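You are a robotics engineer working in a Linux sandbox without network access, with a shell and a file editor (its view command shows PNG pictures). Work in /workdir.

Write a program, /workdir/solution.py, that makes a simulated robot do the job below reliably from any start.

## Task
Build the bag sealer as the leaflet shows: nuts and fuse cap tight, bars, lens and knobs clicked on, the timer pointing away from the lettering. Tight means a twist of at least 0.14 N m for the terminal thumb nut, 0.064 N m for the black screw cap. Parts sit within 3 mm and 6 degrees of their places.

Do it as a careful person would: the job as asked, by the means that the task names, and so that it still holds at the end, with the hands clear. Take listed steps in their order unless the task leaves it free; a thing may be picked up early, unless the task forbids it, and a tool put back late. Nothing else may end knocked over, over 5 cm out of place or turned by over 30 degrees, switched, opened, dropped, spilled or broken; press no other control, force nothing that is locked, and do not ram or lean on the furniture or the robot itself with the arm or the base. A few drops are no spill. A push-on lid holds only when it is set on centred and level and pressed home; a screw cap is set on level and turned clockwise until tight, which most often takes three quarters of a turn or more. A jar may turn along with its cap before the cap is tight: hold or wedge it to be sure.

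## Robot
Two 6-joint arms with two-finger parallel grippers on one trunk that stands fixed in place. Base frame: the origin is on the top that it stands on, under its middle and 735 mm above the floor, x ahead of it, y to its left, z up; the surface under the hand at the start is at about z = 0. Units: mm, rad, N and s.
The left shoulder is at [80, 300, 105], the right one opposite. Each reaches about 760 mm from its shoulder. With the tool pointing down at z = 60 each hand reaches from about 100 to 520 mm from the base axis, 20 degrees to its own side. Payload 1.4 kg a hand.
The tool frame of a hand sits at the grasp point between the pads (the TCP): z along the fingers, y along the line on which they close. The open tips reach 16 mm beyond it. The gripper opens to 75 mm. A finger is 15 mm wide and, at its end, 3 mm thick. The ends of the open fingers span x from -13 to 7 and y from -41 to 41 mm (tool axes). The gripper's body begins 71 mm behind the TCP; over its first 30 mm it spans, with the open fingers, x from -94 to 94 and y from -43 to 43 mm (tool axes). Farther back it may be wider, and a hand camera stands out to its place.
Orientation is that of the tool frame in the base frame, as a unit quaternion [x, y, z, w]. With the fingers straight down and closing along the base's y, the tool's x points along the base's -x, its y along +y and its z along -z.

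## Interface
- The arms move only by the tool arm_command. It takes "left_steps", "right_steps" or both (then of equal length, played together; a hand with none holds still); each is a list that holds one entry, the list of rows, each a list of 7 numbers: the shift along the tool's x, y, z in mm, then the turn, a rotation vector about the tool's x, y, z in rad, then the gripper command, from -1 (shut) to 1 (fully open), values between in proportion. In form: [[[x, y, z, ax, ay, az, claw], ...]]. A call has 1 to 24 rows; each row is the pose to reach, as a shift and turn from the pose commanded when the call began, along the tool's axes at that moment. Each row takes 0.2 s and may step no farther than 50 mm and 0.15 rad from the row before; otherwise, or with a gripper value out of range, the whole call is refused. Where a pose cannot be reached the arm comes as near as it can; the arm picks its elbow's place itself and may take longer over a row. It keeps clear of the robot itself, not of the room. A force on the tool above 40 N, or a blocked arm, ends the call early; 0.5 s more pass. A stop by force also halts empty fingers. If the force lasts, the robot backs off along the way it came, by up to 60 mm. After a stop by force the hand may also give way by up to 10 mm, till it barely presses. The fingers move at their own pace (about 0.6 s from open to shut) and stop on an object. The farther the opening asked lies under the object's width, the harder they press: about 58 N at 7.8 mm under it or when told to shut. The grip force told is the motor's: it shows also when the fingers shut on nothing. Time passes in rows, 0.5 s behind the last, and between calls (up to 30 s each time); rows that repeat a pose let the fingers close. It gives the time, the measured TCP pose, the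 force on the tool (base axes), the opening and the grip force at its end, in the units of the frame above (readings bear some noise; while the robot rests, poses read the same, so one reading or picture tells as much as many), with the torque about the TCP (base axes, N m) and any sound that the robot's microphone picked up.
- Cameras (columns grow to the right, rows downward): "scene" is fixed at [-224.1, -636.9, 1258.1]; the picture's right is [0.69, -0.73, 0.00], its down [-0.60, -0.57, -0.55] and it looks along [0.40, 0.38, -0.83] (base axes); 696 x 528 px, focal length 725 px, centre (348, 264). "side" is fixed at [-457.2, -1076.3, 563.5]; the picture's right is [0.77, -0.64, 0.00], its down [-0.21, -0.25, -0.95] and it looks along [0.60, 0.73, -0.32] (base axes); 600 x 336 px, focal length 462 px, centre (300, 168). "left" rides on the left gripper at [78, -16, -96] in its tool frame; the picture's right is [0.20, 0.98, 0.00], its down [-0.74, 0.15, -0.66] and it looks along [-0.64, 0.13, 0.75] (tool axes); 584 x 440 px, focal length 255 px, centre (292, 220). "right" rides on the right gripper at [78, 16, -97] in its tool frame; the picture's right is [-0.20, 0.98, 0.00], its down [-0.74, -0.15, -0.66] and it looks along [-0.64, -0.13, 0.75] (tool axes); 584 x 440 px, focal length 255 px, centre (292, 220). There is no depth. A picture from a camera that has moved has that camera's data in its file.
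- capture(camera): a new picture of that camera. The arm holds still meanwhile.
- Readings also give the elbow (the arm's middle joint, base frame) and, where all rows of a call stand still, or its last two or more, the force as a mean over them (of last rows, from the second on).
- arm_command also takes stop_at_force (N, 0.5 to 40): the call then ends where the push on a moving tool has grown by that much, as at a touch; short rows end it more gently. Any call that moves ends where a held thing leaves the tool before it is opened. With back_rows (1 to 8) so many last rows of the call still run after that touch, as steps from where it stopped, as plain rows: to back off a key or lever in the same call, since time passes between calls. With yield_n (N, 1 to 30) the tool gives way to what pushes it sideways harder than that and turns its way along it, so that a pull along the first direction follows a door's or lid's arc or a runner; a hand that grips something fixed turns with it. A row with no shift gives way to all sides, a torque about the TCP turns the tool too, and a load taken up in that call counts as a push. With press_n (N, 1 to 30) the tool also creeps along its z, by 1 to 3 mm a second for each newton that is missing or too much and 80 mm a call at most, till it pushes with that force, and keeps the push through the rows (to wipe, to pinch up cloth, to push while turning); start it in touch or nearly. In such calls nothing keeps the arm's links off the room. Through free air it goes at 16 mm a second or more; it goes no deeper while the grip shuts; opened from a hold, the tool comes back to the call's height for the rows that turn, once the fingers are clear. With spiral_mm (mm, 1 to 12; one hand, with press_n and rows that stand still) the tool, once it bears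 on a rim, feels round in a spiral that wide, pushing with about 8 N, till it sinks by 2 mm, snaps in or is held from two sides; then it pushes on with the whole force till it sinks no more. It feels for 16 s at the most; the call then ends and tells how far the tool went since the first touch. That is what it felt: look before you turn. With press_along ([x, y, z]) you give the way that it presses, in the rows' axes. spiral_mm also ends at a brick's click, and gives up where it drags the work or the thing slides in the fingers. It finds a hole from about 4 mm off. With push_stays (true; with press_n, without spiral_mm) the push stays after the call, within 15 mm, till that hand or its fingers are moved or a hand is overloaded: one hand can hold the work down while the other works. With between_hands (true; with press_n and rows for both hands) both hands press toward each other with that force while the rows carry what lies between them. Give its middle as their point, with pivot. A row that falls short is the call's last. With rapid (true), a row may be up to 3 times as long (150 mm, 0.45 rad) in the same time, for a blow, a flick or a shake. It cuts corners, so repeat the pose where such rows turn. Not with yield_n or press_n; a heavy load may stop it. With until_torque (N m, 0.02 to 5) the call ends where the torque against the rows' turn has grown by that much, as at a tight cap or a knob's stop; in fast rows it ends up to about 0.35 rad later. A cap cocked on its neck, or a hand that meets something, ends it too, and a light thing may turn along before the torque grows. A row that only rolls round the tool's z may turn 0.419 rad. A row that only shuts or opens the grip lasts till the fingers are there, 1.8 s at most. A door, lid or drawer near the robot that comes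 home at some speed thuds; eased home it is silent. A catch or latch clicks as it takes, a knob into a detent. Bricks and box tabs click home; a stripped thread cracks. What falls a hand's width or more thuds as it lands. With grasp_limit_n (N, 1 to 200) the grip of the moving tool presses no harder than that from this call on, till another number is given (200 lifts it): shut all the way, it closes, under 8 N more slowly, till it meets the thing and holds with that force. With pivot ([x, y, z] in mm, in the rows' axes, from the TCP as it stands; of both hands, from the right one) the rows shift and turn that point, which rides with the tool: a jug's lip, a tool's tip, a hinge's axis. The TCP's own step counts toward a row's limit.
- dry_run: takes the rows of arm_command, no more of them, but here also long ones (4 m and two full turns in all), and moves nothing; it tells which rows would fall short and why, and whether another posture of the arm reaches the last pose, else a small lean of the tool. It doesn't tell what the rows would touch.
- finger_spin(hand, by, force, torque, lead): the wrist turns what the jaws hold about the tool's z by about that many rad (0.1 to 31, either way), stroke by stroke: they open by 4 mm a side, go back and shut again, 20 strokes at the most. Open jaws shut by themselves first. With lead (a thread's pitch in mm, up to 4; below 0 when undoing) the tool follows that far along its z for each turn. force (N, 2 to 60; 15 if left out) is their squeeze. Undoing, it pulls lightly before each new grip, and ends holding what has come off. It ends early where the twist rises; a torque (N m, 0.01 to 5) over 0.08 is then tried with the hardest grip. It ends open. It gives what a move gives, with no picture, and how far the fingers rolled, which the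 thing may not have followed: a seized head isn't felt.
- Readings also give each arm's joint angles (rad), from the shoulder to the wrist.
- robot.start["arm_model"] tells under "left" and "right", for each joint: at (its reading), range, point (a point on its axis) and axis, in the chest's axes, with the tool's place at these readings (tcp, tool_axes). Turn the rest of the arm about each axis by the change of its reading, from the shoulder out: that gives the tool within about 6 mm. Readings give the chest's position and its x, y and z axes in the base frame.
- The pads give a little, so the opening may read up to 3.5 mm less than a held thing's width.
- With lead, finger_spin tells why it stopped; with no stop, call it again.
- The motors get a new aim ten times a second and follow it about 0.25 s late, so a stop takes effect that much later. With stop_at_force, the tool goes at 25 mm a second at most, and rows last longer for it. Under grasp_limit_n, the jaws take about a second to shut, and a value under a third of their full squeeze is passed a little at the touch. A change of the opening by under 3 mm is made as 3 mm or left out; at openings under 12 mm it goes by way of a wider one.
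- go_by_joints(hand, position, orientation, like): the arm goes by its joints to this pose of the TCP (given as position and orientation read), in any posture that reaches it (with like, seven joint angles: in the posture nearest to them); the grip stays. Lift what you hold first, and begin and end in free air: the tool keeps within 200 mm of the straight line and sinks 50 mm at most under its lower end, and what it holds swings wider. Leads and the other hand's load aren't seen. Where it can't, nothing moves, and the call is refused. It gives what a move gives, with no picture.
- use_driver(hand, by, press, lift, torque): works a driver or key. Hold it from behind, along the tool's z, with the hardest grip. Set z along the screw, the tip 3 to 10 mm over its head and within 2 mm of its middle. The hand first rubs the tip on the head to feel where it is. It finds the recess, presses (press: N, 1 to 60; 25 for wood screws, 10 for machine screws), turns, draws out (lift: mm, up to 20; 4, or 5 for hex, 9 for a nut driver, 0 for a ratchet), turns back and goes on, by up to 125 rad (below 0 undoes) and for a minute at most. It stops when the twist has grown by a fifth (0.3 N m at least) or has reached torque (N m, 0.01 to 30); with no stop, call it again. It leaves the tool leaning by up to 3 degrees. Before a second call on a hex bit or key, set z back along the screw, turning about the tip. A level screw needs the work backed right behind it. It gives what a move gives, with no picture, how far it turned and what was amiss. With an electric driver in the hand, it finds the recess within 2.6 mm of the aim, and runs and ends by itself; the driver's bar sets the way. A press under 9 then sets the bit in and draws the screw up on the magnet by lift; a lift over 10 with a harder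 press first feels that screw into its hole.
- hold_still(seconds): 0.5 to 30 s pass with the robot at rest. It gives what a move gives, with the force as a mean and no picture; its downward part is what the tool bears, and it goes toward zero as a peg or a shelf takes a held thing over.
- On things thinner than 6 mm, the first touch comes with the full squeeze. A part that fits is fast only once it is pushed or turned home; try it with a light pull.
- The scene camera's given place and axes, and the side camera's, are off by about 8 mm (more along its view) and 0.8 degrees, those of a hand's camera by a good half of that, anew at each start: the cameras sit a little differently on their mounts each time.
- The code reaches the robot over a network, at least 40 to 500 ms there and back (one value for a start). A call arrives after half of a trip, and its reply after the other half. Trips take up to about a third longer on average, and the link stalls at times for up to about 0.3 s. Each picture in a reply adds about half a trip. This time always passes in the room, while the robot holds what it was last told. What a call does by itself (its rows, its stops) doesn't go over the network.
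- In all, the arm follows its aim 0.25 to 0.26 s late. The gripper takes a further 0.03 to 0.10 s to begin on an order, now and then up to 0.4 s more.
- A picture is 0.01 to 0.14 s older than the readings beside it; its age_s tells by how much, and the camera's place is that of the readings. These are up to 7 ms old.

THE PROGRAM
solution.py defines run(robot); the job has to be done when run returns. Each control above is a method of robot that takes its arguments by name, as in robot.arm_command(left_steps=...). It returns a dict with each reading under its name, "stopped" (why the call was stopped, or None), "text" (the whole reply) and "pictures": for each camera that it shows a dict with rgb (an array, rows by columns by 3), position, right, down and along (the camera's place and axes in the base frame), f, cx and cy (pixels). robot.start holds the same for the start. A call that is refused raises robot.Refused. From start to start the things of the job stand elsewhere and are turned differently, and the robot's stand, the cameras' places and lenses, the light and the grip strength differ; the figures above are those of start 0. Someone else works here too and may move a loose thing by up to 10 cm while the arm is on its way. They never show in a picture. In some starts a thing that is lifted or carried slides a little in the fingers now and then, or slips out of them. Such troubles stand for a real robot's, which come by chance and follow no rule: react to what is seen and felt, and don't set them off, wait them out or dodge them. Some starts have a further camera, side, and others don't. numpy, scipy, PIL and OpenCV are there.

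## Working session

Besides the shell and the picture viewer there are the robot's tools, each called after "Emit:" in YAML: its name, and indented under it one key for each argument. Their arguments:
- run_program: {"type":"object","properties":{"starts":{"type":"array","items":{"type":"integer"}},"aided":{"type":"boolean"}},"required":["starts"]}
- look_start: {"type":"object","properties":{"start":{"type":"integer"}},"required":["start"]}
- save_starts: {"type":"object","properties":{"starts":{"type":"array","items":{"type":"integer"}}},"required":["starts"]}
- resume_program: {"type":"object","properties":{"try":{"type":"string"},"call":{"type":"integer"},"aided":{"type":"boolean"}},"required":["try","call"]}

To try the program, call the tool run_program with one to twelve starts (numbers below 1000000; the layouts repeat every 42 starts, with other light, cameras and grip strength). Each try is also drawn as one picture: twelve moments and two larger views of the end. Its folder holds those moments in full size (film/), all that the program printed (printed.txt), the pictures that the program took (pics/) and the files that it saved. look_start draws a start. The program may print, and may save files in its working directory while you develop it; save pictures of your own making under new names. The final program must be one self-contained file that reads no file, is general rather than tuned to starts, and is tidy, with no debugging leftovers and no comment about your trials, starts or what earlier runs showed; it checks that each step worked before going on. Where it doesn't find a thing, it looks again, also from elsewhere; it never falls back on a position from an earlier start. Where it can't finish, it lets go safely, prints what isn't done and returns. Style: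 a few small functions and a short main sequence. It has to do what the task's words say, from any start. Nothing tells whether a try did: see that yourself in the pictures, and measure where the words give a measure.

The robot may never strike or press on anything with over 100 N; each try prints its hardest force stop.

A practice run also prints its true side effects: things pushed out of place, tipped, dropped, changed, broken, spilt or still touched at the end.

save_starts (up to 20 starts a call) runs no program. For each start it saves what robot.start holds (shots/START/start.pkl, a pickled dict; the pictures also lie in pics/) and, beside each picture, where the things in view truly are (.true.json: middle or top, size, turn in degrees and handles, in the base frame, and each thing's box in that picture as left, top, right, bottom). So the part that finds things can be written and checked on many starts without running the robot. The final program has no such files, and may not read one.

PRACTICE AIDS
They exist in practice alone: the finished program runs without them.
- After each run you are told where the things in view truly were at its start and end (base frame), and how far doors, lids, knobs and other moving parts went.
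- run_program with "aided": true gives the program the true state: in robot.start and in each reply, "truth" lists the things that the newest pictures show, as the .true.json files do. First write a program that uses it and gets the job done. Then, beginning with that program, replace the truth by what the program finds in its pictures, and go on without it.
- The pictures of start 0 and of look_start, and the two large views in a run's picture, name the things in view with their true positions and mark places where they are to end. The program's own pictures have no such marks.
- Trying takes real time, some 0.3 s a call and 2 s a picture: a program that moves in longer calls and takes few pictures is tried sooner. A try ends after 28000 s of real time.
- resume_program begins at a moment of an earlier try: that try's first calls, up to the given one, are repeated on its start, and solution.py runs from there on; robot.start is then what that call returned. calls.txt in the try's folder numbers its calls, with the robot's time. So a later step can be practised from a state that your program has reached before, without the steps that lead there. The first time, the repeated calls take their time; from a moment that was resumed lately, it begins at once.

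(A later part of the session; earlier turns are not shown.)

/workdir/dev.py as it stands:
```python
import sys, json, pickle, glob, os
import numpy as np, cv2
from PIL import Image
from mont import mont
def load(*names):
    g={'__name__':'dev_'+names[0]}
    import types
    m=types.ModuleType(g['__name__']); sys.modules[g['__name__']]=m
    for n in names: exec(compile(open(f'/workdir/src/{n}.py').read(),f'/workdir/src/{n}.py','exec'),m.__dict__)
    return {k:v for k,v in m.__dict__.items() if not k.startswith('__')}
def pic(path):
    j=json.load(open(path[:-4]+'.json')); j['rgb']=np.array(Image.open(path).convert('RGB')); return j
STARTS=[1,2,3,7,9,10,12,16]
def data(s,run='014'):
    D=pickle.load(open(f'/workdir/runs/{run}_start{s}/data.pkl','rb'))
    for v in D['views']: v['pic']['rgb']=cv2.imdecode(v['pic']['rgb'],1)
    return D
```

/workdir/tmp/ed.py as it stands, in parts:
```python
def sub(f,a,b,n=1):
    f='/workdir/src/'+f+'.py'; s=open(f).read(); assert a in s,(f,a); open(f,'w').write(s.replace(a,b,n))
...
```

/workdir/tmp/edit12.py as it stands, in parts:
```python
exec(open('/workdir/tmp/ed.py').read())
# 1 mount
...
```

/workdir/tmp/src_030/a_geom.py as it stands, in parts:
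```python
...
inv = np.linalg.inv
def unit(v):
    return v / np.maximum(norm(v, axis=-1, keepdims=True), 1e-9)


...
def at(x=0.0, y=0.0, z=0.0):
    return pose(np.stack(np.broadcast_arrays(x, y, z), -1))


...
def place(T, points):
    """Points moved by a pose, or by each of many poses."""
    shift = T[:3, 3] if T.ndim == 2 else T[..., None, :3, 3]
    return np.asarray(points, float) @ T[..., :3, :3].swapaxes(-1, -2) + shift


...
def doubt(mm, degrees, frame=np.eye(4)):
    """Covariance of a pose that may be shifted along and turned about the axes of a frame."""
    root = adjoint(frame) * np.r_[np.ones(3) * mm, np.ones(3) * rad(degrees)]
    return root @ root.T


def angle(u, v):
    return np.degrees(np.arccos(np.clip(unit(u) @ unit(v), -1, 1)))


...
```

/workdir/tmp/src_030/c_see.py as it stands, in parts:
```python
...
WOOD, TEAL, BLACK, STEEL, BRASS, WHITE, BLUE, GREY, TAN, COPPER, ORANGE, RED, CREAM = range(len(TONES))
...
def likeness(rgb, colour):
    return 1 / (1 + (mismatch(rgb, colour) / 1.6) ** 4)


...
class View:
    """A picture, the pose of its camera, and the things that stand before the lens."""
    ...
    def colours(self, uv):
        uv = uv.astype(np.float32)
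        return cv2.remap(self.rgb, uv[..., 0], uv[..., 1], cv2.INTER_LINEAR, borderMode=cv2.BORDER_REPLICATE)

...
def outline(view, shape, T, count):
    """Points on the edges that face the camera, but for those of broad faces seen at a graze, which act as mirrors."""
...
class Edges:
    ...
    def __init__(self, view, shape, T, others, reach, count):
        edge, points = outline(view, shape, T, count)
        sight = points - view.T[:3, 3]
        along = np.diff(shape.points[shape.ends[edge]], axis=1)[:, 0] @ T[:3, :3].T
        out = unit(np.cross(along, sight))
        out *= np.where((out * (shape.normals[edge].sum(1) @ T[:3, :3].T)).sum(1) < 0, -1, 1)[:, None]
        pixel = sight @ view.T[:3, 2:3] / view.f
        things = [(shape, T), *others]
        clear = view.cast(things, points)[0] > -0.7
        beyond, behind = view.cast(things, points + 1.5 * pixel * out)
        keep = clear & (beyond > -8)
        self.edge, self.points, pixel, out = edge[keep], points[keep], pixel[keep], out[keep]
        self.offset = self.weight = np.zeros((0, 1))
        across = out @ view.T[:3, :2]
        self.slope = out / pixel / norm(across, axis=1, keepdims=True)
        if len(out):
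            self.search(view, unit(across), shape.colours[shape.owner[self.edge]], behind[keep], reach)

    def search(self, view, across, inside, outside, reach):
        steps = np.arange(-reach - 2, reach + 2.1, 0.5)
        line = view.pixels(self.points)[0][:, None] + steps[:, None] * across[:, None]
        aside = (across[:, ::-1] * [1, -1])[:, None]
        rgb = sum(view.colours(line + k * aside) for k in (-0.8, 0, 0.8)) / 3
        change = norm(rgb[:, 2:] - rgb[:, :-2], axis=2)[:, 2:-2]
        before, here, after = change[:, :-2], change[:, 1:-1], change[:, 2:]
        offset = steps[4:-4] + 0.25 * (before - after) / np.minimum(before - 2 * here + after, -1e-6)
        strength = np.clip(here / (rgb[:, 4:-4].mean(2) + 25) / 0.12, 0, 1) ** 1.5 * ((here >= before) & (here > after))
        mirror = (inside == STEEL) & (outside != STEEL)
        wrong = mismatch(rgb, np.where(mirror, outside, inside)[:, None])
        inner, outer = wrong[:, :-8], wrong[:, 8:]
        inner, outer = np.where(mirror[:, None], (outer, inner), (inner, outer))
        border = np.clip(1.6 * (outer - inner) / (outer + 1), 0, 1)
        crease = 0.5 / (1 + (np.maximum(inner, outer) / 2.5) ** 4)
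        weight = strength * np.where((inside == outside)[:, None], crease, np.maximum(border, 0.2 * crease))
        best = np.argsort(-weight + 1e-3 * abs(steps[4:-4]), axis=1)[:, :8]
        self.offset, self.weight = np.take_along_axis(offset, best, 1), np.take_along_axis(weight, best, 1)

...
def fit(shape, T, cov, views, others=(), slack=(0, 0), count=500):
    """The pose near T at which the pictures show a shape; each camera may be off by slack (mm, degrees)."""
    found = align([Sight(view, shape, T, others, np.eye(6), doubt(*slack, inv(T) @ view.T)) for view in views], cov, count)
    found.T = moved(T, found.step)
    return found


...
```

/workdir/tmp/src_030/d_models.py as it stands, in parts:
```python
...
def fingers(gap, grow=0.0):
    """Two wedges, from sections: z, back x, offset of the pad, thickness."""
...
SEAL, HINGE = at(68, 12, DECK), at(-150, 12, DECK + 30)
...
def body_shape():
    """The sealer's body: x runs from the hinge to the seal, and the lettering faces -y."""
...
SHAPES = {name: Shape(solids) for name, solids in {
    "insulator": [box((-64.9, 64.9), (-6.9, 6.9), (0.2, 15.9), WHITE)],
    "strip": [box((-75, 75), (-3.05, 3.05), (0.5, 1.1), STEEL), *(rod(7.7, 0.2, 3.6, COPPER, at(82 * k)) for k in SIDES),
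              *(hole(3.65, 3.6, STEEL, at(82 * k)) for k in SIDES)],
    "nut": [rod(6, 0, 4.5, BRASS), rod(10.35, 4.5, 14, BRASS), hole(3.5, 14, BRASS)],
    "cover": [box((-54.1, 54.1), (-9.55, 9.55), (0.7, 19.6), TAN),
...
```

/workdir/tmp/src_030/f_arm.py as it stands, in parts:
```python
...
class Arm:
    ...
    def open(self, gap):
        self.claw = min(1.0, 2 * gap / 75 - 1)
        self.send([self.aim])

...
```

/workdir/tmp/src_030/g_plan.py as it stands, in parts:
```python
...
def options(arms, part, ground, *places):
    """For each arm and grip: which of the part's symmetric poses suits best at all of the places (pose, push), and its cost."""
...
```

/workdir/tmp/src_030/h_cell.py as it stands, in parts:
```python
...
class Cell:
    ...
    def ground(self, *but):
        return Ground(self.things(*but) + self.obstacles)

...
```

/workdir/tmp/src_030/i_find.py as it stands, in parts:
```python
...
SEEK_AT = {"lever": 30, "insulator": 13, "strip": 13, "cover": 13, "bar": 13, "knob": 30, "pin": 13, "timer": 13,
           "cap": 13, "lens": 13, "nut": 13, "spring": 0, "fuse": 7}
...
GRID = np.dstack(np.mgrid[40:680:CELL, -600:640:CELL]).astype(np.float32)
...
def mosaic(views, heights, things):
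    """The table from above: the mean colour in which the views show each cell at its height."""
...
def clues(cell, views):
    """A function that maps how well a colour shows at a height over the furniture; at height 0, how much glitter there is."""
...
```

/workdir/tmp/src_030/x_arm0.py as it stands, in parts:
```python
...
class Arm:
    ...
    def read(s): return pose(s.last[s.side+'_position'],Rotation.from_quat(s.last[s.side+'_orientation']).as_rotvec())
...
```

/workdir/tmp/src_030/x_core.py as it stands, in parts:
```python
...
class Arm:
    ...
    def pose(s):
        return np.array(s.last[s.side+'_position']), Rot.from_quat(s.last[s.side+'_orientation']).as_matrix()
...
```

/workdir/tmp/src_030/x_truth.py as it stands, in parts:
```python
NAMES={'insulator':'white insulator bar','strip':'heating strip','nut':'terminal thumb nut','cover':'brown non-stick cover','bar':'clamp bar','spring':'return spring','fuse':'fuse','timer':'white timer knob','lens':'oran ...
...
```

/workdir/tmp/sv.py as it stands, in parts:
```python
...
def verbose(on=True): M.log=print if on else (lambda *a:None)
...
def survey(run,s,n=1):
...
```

```bash
cd /workdir; cat tmp/sv.py; cat tmp/allseek.py; cat tmp/t11.py; cat tmp/t5.py; cat sn.py; cat src/x_truth.py; ls tmp | tr '\n' ' '
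```

```text
"""load a survey dump as a Cell"""
import sys,os; sys.path.insert(0,'/workdir'); sys.path.insert(0,'/workdir/tmp')
from dev import *
import time,types
os.makedirs('/tmp/scratch',exist_ok=True); _d=os.getcwd(); os.chdir('/tmp/scratch')
G=load('a_geom','b_kin','c_see','d_models','e_cal','f_arm','g_plan','h_cell','i_find','j_move','k_main','x_log','x_truth','x_dev'); os.chdir(_d)
globals().update(G); M=sys.modules['dev_a_geom']
def verbose(on=True): M.log=print if on else (lambda *a:None)
verbose(False)
def survey(run,s,n=1):
    D=pickle.load(open(f'/workdir/runs/{run}_start{s}/survey{n}.pkl','rb'))
    robot=types.SimpleNamespace(start=pickle.load(open(f'/workdir/shots/{s%42}/start.pkl','rb')))
    c=Cell(robot)
    for a,(fl,m) in zip(c.arms,D['arms']): a.flaws,a.mount=fl,m
    for j,T,m,side in D['views']:
        rgb=cv2.imdecode(j,1)[...,::-1]; v=View(dict(rgb=rgb,f=254.9,cx=292,cy=220),np.ones(3),T,[(fingers(75,.7),inv(m))]); v.rgb=rgb.astype(np.float32)/.8; v.arm=c.arms[side=='right']; c.views.append(v)
    c.body.T=D['body']; c.rest.T=D['rest']
    for t,T in zip(c.trays,D['trays']): t.T=T
    c.obstacles.append(Thing('leaflet',LEAFLET,D['leaflet']))
    for p,(done,T) in zip(c.parts,D['parts']): p.done,p.T=done,T
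    c.truth=D['truth']; c.P={p.name:p for p in c.parts}
    return c
"""allseek.py run:start[:n] ... : redo seek on saved surveys, list parts that are missing or wrong"""
from sv import *
import sys
def one(a):
    run,s,n=(a.split(':')+['1'])[:3]; c=survey(run,int(s),int(n))
    b=[t for t in c.truth if t['name']=='sealer body'][0]; sh=c.body.T[:3,3]-np.r_[b['centre'][:2],0]
    ps=[p for p in c.parts if not p.done]
    for p in ps: p.T=c.trays[1].T@SOCKET@at(0,0,6) if p.name=='fuse' else None
    c.rest.T=None if n=='1' else c.rest.T
    t0=time.time(); seek(c,ps,c.views); out=[]
    for p in ps:
        L=[t for t in c.truth if t['name']==NAMES[p.name]]
        if not L: out.append(p.name+':notruth'); continue
        if p.T is None: out.append('%s:MISSING'%p.name); continue
        m=place(p.T,p.middle); t=min(L,key=lambda t:norm(t['centre']-m)); e=m-t['centre']-sh; tilt=angle(p.T[:3,2],Z)
        if norm(e)>9 and p.name!='lever' or (abs(tilt-t['tilt'])>12 and p.name!='pin'): out.append('%s:%s tilt %.0f/%d'%(p.name,e.round(),tilt,t['tilt']))
    return '%s %.0fs %s'%(a,time.time()-t0,' '.join(out))
if __name__=='__main__':
    with multiprocessing.Pool(2) as P:
        for r in P.imap(one,sys.argv[1:]): print(r,flush=True)
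from sv import *
import sys
def one(a):
    run,s=a.split(':'); c=survey(run,int(s)); out=[]; t0=time.time()
    M.log=lambda *a: out.append('%s:%s %s t%g'%(a[1][:4],a[2][0],a[3].replace('take ','').replace(' on ','+').split(' dir')[0],a[9])+('*' if a[5] else '')) if a[0]=='plan' else None
    for p in c.parts:
        p.steady=True
        try: plan(c,p)
        except Trouble as e: out.append('!'+str(e))
        p.done,p.T=True,p.goal
    return '%s %.0fs %s'%(a,time.time()-t0,' '.join(out))
if __name__=='__main__':
    with multiprocessing.Pool(2) as P:
        for r in P.imap(one,sys.argv[1:]): print(r,flush=True)
from sv import *
import sys
run,s,n,name=sys.argv[1],int(sys.argv[2]),int(sys.argv[3]),sys.argv[4]
c=survey(run,s,n)
L=[t for t in c.truth if t['name']==NAMES[name]]
b=[t for t in c.truth if t['name']=='sealer body'][0]; sh=c.body.T[:3,3]-np.r_[b['centre'][:2],0]
print('shift',sh); 
for t in L: print(np.array(t['centre'])+sh,t['yaw'],t['tilt'])
ps=[p for p in c.parts if p.name==name and not p.done] or [c.P[name]]
for p in ps: p.handled=len(sys.argv)>6
for p in ps: p.T=None
verbose(); seek(c,ps,c.views)
ims=[]
for t in L[:int(sys.argv[5]) if len(sys.argv)>5 else 2]:
    P=np.array(t['centre'])+sh
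    for v in facing(c.views,pose(P),[],5):
        ims.append(draw(v,[(p.shape,p.T) for p in ps if p.T is not None],2,around(v,P,75),others=c.scenery(*ps)))
mont(ims,5)
import sys; sys.path.insert(0,'/workdir')
from dev import *
globals().update(load('a_geom','c_see','d_models','x_dev'))
def show(f,w=110,scale=2,plain=False):
    d=pickle.load(open(f,'rb')); rgb=cv2.imdecode(d['rgb'],1)[...,::-1]
    v=View(dict(rgb=rgb,f=254.9,cx=292,cy=220),np.ones(3),d['T'],[(fingers(d['gap'],.7),inv(d['mount']))]); v.rgb=rgb.astype(np.float32)
    items=[(SHAPES.get(n) or body_shape(),T) for n,T in d['items']]
    sh,T=items[0]; c=place(T,(sh.points.min(0)+sh.points.max(0))/2)
    im=draw(v,[] if plain else items,scale,around(v,c,w),others=items); cv2.putText(im,f.split('/')[-2][-4:]+' '+f.split('/')[-1][:-4],(2,12),0,.45,(255,255,0)); return im
if __name__=='__main__':
    import argparse
    a=argparse.ArgumentParser(); a.add_argument('f',nargs='+'); a.add_argument('-c',type=int,default=4); a.add_argument('-w',type=int,default=100); a.add_argument('-s',type=int,default=2); a.add_argument('-p',action='store_true')
    a=a.parse_args(); mont([show(f,a.w,a.s,a.p) for f in a.f],a.c)
NAMES={'insulator':'white insulator bar','strip':'heating strip','nut':'terminal thumb nut','cover':'brown non-stick cover','bar':'clamp bar','spring':'return spring','fuse':'fuse','timer':'white timer knob','lens':'orange lamp lens','cap':'black screw cap','lever':'sealer arm','pin':'red hinge pin','knob':'black push knob'}
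def guess(part,t,sign=1):
    C=at(*t['centre'])@turn(Z,t['yaw'])
    R=turn(X,90) if part.name=='pin' else turn(X,sign*t['tilt'])
    return C@R@pose(-part.middle)
TRUTH={}
def watch(robot):
    cap=robot.capture
    def take(T):
        for t in T: TRUTH[(t['name'],round(t['centre'][0]/8),round(t['centre'][1]/8))]=t
    robot.truth=[]; take(robot.start.get('truth',[]))
    def capture(**k):
        r=cap(**k); take(r.get('truth',[])); robot.truth=r.get('truth',[]); return r
    robot.capture=capture
def from_truth(cell):
    get=lambda n:[t for t in TRUTH.values() if t['name']==n]; flat=lambda t:at(*t['centre'][:2])@turn(Z,t['yaw'])
    find_furniture(cell); seen={}; SH=cell.body.T@inv(flat(get('sealer body')[0])); SH=at(*(cell.body.T-flat(get('sealer body')[0]))[:3,3])
    for p in cell.parts:
        k=seen[p.name]=seen.get(p.name,-1)+1; t=get(NAMES[p.name])[k]; best=None
        G=[guess(p,t)]
        if t['tilt']>2 or p.name=='pin':
            C=at(*t['centre']); G=[C@turn(Z,y)@turn(X,90 if p.name=='pin' else t['tilt'])@pose(-p.middle) for y in (np.arange(0,360,30) if p.round else t['yaw']+np.array([0,180]))]
        for T in G:
            T=SH@T
            V=sorted([v for v in cell.views if v.pixels(T[:3,3])[1] and v.cast(cell.scenery(),place(T,p.middle[None]))[0][0]>-1],key=lambda v:norm(v.T[:3,3]-T[:3,3]))[:5]
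            F=fit(p.shape,T,doubt(3,12 if len(G)>2 else 1,pose(p.middle)),V,cell.scenery(),slack=(.5,.15),count=200)
            if best is None or F.support>best.support: best=F
        p.T=best.T; p.steady=t['tilt']<2; p.T=laid_flat(cell,p,p.T) if p.steady and p.name!='fuse' else p.T
        if p.name=='lever': cell.rest.T=p.T
        if p.name=='cap': settle_down(cell,p,facing(cell.views,p.T@pose(p.middle),cell.scenery(p),6))
        log(p.name,'%.2f'%best.support,place(p.T,p.middle),t['centre'],'tilt %.0f'%angle(p.T[:3,2],Z),t['tilt'])
def true_of(robot,part,B):
    L=[t for t in robot.truth if t['name']==NAMES[part.name]]; b=[t for t in robot.truth if t['name']=='sealer body']
    B0=B
    if b: B=at(*b[0]['centre'][:2])@turn(Z,b[0]['yaw'])
    want=place(B@inv(B0)@part.goal,part.middle)
    if not L: return None
    t=min(L,key=lambda t:norm(t['centre']-want)); return (t['centre']-want)@B[:3,:3],t['tilt'],(t['yaw']-np.degrees(np.arctan2(B[1,0],B[0,0]))+180)%360-180
def truth_log(cell,arm,part):
    arm.robot.capture(camera=arm.side); LAST[0]=r=true_of(arm.robot,part,cell.body.T); log('  TRUE',part.name,r)
LAST=[None]
def dev_report(cell):
    T=list(TRUTH.values()); TRUTH.clear()
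    pickle.dump(dict(views=[(cv2.imencode('.jpg',np.clip(v.rgb*.8,0,255).astype(np.uint8)[...,::-1],[1,96,cv2.IMWRITE_JPEG_SAMPLING_FACTOR,cv2.IMWRITE_JPEG_SAMPLING_FACTOR_444])[1],v.T,v.arm.mount,v.arm.side) for v in cell.views],
        body=cell.body.T,trays=[t.T for t in cell.trays],leaflet=cell.obstacles[-1].T,rest=cell.rest.T,parts=[(p.done,p.T) for p in cell.parts],truth=T,
        arms=[(a.flaws,a.mount) for a in cell.arms]),open('survey%d.pkl'%cell.surveys,'wb'))
    for p in cell.parts:
        L=[t for t in T if t['name']==NAMES[p.name]]
        if p.done or not L: continue
        if p.T is None: log('RES',p.name,'NOT FOUND',[t['centre'] for t in L]); continue
        m=place(p.T,p.middle); t=min(L,key=lambda t:norm(t['centre']-m)); log('RES',p.name,m,m-t['centre'],'tilt %.0f/%d'%(angle(p.T[:3,2],Z),t['tilt']),p.steady)
allseek.py body1.pkl body2.pkl bodyfit.py bodyfit2.py bodyfit3.py c1.py c_see_025.py cal1.py cal2.py cal3.py cal4.py cal5.py cams0.pkl cams1.pkl cams2.pkl cams2.py cams3.pkl cams4_1.pkl cams4_9.pkl cell1.pkl cell10.pkl cell12.pkl cell16.pkl cell2.pkl cell3.pkl cell7.pkl cell9.pkl cells.py close.py col.pkl col0.py col1.py col2.py col3.py colours.pkl common.py cover.py crops.py det0.py det1.py det2.py dry.pkl ed.py edit1.py edit12.py edit2.py ev.py ev2.py fing0.py fing1.pkl fing1.py fing2.pkl fing2.py fing3.py fing4.py fing5.py fing6.py fing7.py fing8.pkl fing8.py fr1.py fr2.py lay.py leaf.py leaf2.py lens1.py lens2.py m.png m1.png m2.png marks3.pkl mos.py o1 o1.txt o2 o2.txt offline.py one.py p1.py p2.py p3.py p4.py partfit.py parts.pkl plan1.py play1.py plot.py rect.py refit.py refit2.py refit3.py refit4.py refit5.py selfc.npy selfc.py selfc2.py sp1.py sp2.py sp3.py sp4.py src_028 src_030 src_ctx5 sv.py t1.py t10.py t11.py t12.py t13.py t14.py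 t2.py t3.py t4.py t5.py t6.py t7.py t8.py t9.py tl.py tl2.py tm.py tones.py trayfit.py trayfit2.py trayview.py tri.py why.py 
```

```bash
cd /workdir; cat > tmp/edit14.py <<'EOF'
exec(open('/workdir/tmp/ed.py').read())
sub('c_see','''        if len(out):
            self.search(view, unit(across), shape.colours[shape.owner[self.edge]], behind[keep], reach)

    def search(self, view, across, inside, outside, reach):''','''        if len(out):
            inside = shape.colours[shape.owner[self.edge]]
            head_on = (unit(sight[keep] @ T[:3, :3])[:, None] * shape.normals[self.edge]).sum(2).min(1) < -0.9
            self.search(view, unit(across), inside, behind[keep], head_on & (inside == BRASS), reach)

    def search(self, view, across, inside, outside, glares, reach):''')
sub('c_see','''        inner, outer = wrong[:, :-8], wrong[:, 8:]
''','''        wrong[glares] = np.minimum(wrong, np.maximum(200 - rgb[..., :2].min(2), 0) / 15)[glares]
        inner, outer = wrong[:, :-8], wrong[:, 8:]
''')
EOF
cat tmp/ed.py; cat tmp/t14.py; cat > tmp/t15.py <<'EOF'
from sv import *
import glob
for f in sorted(glob.glob('/workdir/runs/030_start*/s*_r_nut.pkl')):
    d=pickle.load(open(f,'rb')); rgb=cv2.imdecode(d['rgb'],1)[...,::-1]
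    v=View(dict(rgb=rgb,f=254.9,cx=292,cy=220),np.ones(3),d['T'],[(fingers(d['gap'],.7),inv(d['mount']))]); v.rgb=rgb.astype(np.float32)
    n,T=d['items'][0]
    run=f.split('/')[3]; D=pickle.load(open(f'/workdir/runs/{run}/survey1.pkl','rb'))
    B=D['body']; sc=[(body_shape(),B),(SHAPES['strip'],B@SEAL@at(0,0,15.7)),(SHAPES['insulator'],B@SEAL)]
    F=fit(SHAPES[n],T,doubt((0.7,0.7,0.4),1,pose((0,0,7))),[v],sc,count=500)
    print(run[-2:],f[-14:-10],'%.2f'%F.support,end=' | ')
print()
EOF
cd tmp; OMP_NUM_THREADS=1 python3 t15.py; python3 edit14.py; OMP_NUM_THREADS=1 python3 t15.py
```

```text
def sub(f,a,b,n=1):
    f='/workdir/src/'+f+'.py'; s=open(f).read(); assert a in s,(f,a); open(f,'w').write(s.replace(a,b,n))
def cut(f,a,b,new):
    """replace from marker a up to (not including) marker b"""
    f='/workdir/src/'+f+'.py'; s=open(f).read(); i=s.index(a); j=s.index(b,i+1) if b else len(s); open(f,'w').write(s[:i]+new+s[j:])
from sv import *
out=[]
for s in (0,16,27):
    st=pickle.load(open(f'/workdir/shots/{s}/start.pkl','rb')); robot=types.SimpleNamespace(start=st)
    for cam in ('scene','side'):
        if cam not in st['pictures']: continue
        P=st['pictures'][cam]; v=View(P,np.ones(3),camera_pose(P)); im=cv2.resize(P['rgb'][...,::-1],None,fx=4,fy=4,interpolation=cv2.INTER_CUBIC)
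        for side in ('left','right'):
            a=Arm(robot,side); T,ax,pt=a.chain.links(a.q); w=place(T@inv(a.chain.tool),a.chain.wrist)
            if s==0: print(side,place(inv(T),w),ax[4]@T[:3,:3],ax[4], place(inv(T),pt))
            d=ax[4]*np.sign(ax[4][0])
            for k in range(0,130,20):
                uv=(v.pixels(w+k*d)[0]+.5)*4; cv2.circle(im,tuple(uv.astype(int)),2,(0,255,0),-1)
                if k in (80,):
                    e1=unit(np.cross(d,Z)); e2=np.cross(d,e1)
                    for t in np.arange(0,6.3,.2): cv2.circle(im,tuple(((v.pixels(w+k*d+30*(np.cos(t)*e1+np.sin(t)*e2))[0]+.5)*4).astype(int)),1,(0,255,255),-1)
            c=((v.pixels(w+30*d)[0]+.5)*4).astype(int); imp=cv2.copyMakeBorder(im,300,300,300,300,0)
            out.append(imp[c[1]+100:c[1]+500,c[0]+100:c[0]+500].copy())
out=[o for o in out if o.shape==(400,400,3)][:8]
while len(out)<8: out.append(out[0]*0)
cv2.imwrite('m2.png',np.vstack([np.hstack(out[:4]),np.hstack(out[4:])]))
12 s025 0.60 | 12 s026 0.68 | 12 s037 0.62 | 12 s038 0.55 | 13 s031 0.47 | 13 s032 0.61 | 13 s041 0.56 | 13 s042 0.59 | 16 s029 0.58 | 16 s030 0.64 | 16 s041 0.58 | 16 s042 0.64 | 20 s036 0.50 | 20 s037 0.62 | 20 s049 0.61 | 20 s050 0.66 | 22 s025 0.58 | 22 s026 0.57 | 22 s034 0.54 | 22 s035 0.67 | 23 s031 0.54 | 23 s032 0.62 | 23 s043 0.59 | 23 s044 0.60 | 24 s034 0.48 | 24 s035 0.56 | 24 s047 0.62 | 24 s048 0.63 | 25 s032 0.51 | 25 s033 0.64 | 25 s045 0.10 | 25 s046 0.67 | 26 s031 0.13 | 26 s032 0.64 | 27 s027 0.61 | 27 s028 0.64 | 27 s037 0.60 | 27 s038 0.58 | 28 s029 0.51 | 28 s030 0.65 | 28 s042 0.06 | 28 s043 0.63 | 29 s030 0.56 | 29 s031 0.60 | 29 s042 0.62 | 29 s043 0.64 | 
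12 s025 0.60 | 12 s026 0.68 | 12 s037 0.62 | 12 s038 0.55 | 13 s031 0.52 | 13 s032 0.61 | 13 s041 0.56 | 13 s042 0.59 | 16 s029 0.58 | 16 s030 0.64 | 16 s041 0.58 | 16 s042 0.64 | 20 s036 0.50 | 20 s037 0.62 | 20 s049 0.61 | 20 s050 0.66 | 22 s025 0.58 | 22 s026 0.57 | 22 s034 0.54 | 22 s035 0.67 | 23 s031 0.54 | 23 s032 0.62 | 23 s043 0.59 | 23 s044 0.60 | 24 s034 0.48 | 24 s035 0.56 | 24 s047 0.62 | 24 s048 0.63 | 25 s032 0.51 | 25 s033 0.64 | 25 s045 0.61 | 25 s046 0.67 | 26 s031 0.59 | 26 s032 0.64 | 27 s027 0.61 | 27 s028 0.64 | 27 s037 0.60 | 27 s038 0.58 | 28 s029 0.51 | 28 s030 0.65 | 28 s042 0.63 | 28 s043 0.63 | 29 s030 0.56 | 29 s031 0.60 | 29 s042 0.62 | 29 s043 0.64 | 
```

```bash
cd /workdir/tmp; export OMP_NUM_THREADS=1; python3 t5.py 030 23 1 timer; cat > t16.py <<'EOF'
from sv import *
c=survey('030',24,1); verbose()
for p in c.parts: print(p.name,None if p.T is None else (place(p.T,p.middle),angle(p.T[:3,2],Z)))
print([t.T[:3,3] for t in c.trays],[np.degrees(np.arctan2(t.T[1,0],t.T[0,0])) for t in c.trays],c.rest.T[:3,3])
for t in c.truth: print(t['name'],t['centre'],t['yaw'],t['tilt'])
p=c.P['insulator']; g=c.ground(p)
s,tk=options(c.arms,p,g,(p.T,0)); print(tk.min(1))
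EOF
python3 t16.py; grep -n "insulator" ../runs/030_start24/log.txt | head -60
```

```text
shift [-3.4 -5.5  0. ]
[ 254.6 -317.5   15. ] -67.0 0
    timer 0.33 10 0.33 [660.6 221.9   9.7] 13
    timer 0.19 11 0.19 [ 665.4 -148.7    9.6] 99
    timer 0.07 8 0.07 [443.2 209.5   8.1] 4
    timer 0.27 10 0.27 [ 669.3 -181.6   12.7] 85
    timer 0.07 11 0.07 [ 347.  -541.7    8.7] 4
    timer 0.17 8 0.17 [662.1 195.8   6.9] 16
    timer 0.15 12 0.15 [ 295.2 -455.8   13.4] 92
    timer 0.07 6 0.07 [ 334.6 -590.4   11.6] 11
    timer 0.17 11 0.17 [ 59.  202.7  11.4] 24
    timer 0.00 20 0.00 [436. 216.  14.] 90
    timer 0.38 14 0.38 [503.6  60.6  21.1] 133
    timer 0.25 16 0.25 [ 574.8 -192.2   22.6] 90
    timer 0.38 14 0.38 [508.4  40.5  14.5] 124
    timer 0.00 20 0.00 [202. 338.  14.] 90
    timer 0.34 14 0.34 [508.8 -38.4  19.3] 69
    timer 0.30 20 0.30 [ 601.6 -188.7  193.4] 102
    timer 0.46 14 0.46 [506.1 214.5  10.1] 127
    timer 0.35 14 0.35 [507.4 -60.9  20.6] 66
      bore timer [-0. -0.]
      down timer False 37.3 2.4  0.49 0.36
insulator (array([333.5, 317.3,  13.8]), np.float64(0.0009860812107288625))
strip (array([388.2, 316.5,  16.8]), np.float64(0.00033446902687433566))
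nut (array([499.3, 310.4,   7.1]), np.float64(5.5344028610320924e-05))
nut (array([273.4, 340. ,  13.1]), np.float64(3.065273310676416e-05))
cover (array([440. , 316.7,  15.7]), np.float64(0.0012190294212493947))
bar (array([ 456. , -322.3,   21.1]), np.float64(0.0002413175768245896))
bar (array([327.9, 332.9,  12.8]), np.float64(97.99998234456899))
spring (array([332.3, 165.1,  20. ]), np.float64(0.0004101464971843697))
fuse (array([ 287.9, -291.1,   22. ]), np.float64(2.1632676668865267e-05))
timer (array([ 383.4, -442.3,   15.1]), np.float64(6.670917646996923e-05))
lens (array([ 466.1, -403.7,   14.3]), np.float64(2.178377985591508e-05))
cap (array([ 300.5, -355.4,   17.6]), np.float64(90.00010560454214))
lever (array([422.7,  10.5,  30.3]), np.float64(0.0006072515700012938))
pin (array([ 396.9, -227. ,    8.8]), np.float64(90.00024438653213))
knob (array([ 232. , -370.8,   17. ]), np.float64(9.265706089090718e-05))
[array([356.4, 317.3,   0. ]), array([ 368.5, -356.5,    0. ])] [np.float64(-90.65513935929826), np.float64(-90.21695535269095)] [391.7 132.1  25.1]
sealer body [251.0, -43.0, 53.0] -87.0 0
white insulator bar [331.0, 315.0, 14.0] -91.0 0
heating strip [385.0, 314.0, 17.0] -91.0 0
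brown non-stick cover [437.0, 314.0, 16.0] -91.0 0
return spring [328.0, 164.0, 21.0] -151.0 0
sealer arm [418.0, 10.0, 31.0] -76.0 0
red hinge pin [393.0, -226.0, 9.0] -86.0 125
fuse [285.0, -290.0, 22.0] -90.0 0
terminal thumb nut [494.0, 307.0, 7.0] 87.0 0
terminal thumb nut [270.0, 338.0, 13.0] -125.0 0
clamp bar [388.0, -319.0, 13.0] -90.0 98
clamp bar [453.0, -320.0, 21.0] -90.0 0
black push knob [230.0, -370.0, 17.0] 77.0 0
black screw cap [298.0, -354.0, 18.0] 87.0 90
orange lamp lens [463.0, -402.0, 14.0] -147.0 0
white timer knob [381.0, -440.0, 15.0] -178.0 0
[inf inf]
1:== insulator t 0.0 cpu 1
13:    insulator 0.76 3 0.76 [334.6 317.4  14. ] 3
37:      down insulator True 3.4 0.5  0.76 0.75
55:RES insulator [333.5 317.3  13.8] [ 2.5  2.3 -0.2] tilt 0/0 True
70:plan insulator left take inf on inf direct inf spots 0 contact [ 0.   0.  10.5] tilt -180.0 inset 7
71:TROUBLE no hand can get the insulator to its place
95:    insulator 0.07 3 0.07 [426.4  94.1   7.6] 5
96:    insulator 0.08 3 0.08 [463.1  55.2  12.5] 2
97:    insulator 0.08 3 0.08 [467.2  83.8  12.9] 4
98:    insulator 0.09 3 0.09 [458.4  29.4  15.5] 2
99:    insulator 0.10 3 0.10 [475.4  11.3  11.3] 5
100:    insulator 0.54 3 0.54 [519.4  -4.7  27.2] 13
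101:    insulator 0.07 3 0.07 [413.  124.5   5.7] 4
102:    insulator 0.12 3 0.12 [486.1 -43.2  17.8] 4
103:    insulator 0.51 3 0.51 [522.   16.7  23.6] 13
104:      down insulator False 13.1 19.7  0.55 0.26
122:RES insulator [518.2  -5.   28.7] [ 187.2 -320.    14.7] tilt 14/0 False
137:plan insulator left take 1.9 on 1.1 direct 3.0 spots 0 contact [ 0.   0.  10.5] tilt -15.0 inset 11
147:TROUBLE the fingers did not shut on the insulator alone
157:    still insulator 0.57
172:      down insulator False 14.6 25.4  0.58 0.24
190:RES insulator [512.5 -21.9  34.5] [ 181.5 -336.9   20.5] tilt 15/0 False
205:plan insulator right take 2.7 on 2.2 direct 4.9 spots 0 contact [ 0.   0.  10.5] tilt -30.0 inset 11
212:TROUBLE the insulator is not where it was
236:    insulator 0.66 3 0.76 [334.8 317.1  14.3] 3
246:      down insulator True 3.5 0.7  0.76 0.75
264:RES insulator [333.6 316.8  13.8] [ 2.6  1.8 -0.2] tilt 0/0 True
279:plan insulator left take 3.8 on 4.1 direct 7.8 spots 21 contact [ 0.   0.  10.5] tilt -15.0 inset 11
305:  TRUE insulator (array([-0.3,  0.5, -0.1]), 1, np.float64(-180.0))
306:  TRUE insulator (array([-0.3,  0.5, -0.1]), 0, np.float64(-180.0))
309:  TRUE insulator (array([-0.3,  0.5, -0.1]), 0, np.float64(-180.0))
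```

View /workdir/tmp/m.png

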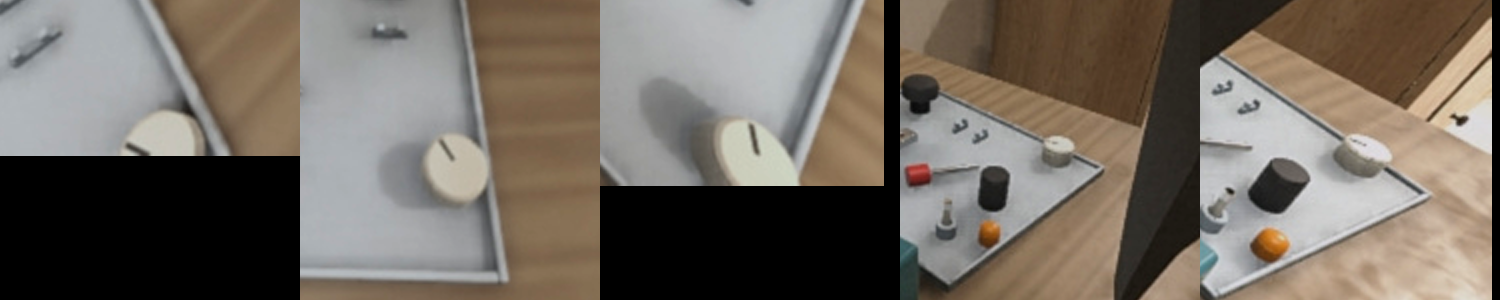

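```bash
cd /workdir/tmp; export OMP_NUM_THREADS=1; cat > t17.py <<'EOF'
from sv import *
import sys
run,s,n,name=sys.argv[1],int(sys.argv[2]),int(sys.argv[3]),sys.argv[4]
c=survey(run,s,n); p=c.P[name]; ev=clues(c,c.views); h=SEEK_AT[name]
level=c.level(np.dstack([GRID,GRID[...,0]])); body=[(t.shape,t.T) for t in (c.body,c.obstacles[-1])]
m=mosaic(c.views,np.maximum(level-6,0)+(h or 20),body)
ims=[np.clip(m,0,255)[...,::-1]]+[np.dstack([ev(h,col)*255]*3) for col in sorted(set(p.outline.colours))]
im=np.vstack([i[::-1,::-1][40:] for i in ims]).astype(np.uint8)
cv2.imwrite('m.png',cv2.resize(im,None,fx=2,fy=2,interpolation=cv2.INTER_NEAREST))
for t in c.truth:
    if t['name']==NAMES[name]:
        i,j=((np.array(t['centre'][:2])+c.body.T[:2,3]-[b for b in c.truth if b['name']=='sealer body'][0]['centre'][:2]-GRID[0,0])/2).astype(int); print(t['centre'],m[i,j],[('%.2f'%likeness(m[i,j],k)) for k in range(13)])
EOF
python3 t17.py 030 23 1 timer; cp m.png m1.png;  python3 t17.py 030 24 1 bar;  cp m.png m2.png; sed -n 14,36p ../runs/030_start24/log.txt
```

```text
[258.0, -312.0, 15.0] [168.3 166.5 153.1] ['0.02', '0.00', '0.00', '1.00', '0.00', '1.00', '0.00', '0.59', '0.00', '0.01', '0.00', '0.00', '0.74']
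[388.0, -319.0, 13.0] [62.6 61.6 59.3] ['0.02', '0.01', '1.00', '1.00', '0.01', '0.90', '0.01', '0.44', '0.00', '0.01', '0.00', '0.00', '0.36']
[453.0, -320.0, 21.0] [35.4 36.6 35.9] ['0.01', '0.04', '0.99', '1.00', '0.01', '0.00', '0.03', '0.00', '0.00', '0.01', '0.00', '0.00', '0.00']
    strip 0.78 2 0.78 [388.5 316.8  17.6] 3
    cover 0.76 4 0.76 [440.7 316.7  17. ] 1
    bar 0.62 6 0.62 [ 456.2 -322.2   20.8] 0
    bar 0.21 26 0.21 [ 236.5 -381.3   14.3] 99
    bar 0.19 26 0.19 [ 300.3 -356.7   17.2] 91
    bar 0.31 26 0.31 [ 236.5 -383.7    8.4] 96
    bar 0.06 3 0.06 [422.1 123.9   3.8] 92
    bar 0.00 3 0.00 [411.7 119.9   6.8] 98
    bar 0.14 24 0.14 [ 299.  -354.9   16.8] 97
    bar 0.11 4 0.11 [428.8 101.4   5.2] 90
    bar 0.00 4 0.00 [421.7  87.9   6.8] 98
    bar 0.05 3 0.05 [437.2  87.   13.3] 1
    bar 0.23 26 0.23 [ 231.7 -374.6   26. ] 84
    bar 0.19 26 0.19 [ 300.6 -355.6   16.5] 92
    bar 0.65 12 0.65 [329.2 333.4  10. ] 97
    knob 0.62 13 0.62 [ 232.  -371.3   13.9] 1
    pin 0.75 24 0.75 [ 397.9 -227.     6.3] 91
    timer 0.68 14 0.68 [ 383.3 -442.2   15. ] 4
    cap 0.71 9 0.71 [ 301.1 -355.5   15.5] 91
    lens 0.80 10 0.80 [ 465.3 -403.4   16.2] 1
    nut 0.71 26 0.71 [499.5 310.3   5.8] 1
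    nut 0.67 26 0.67 [273.4 340.2  11.1] 1
    spring 0.70 7 0.70 [332.4 165.3  20.1] 1
```

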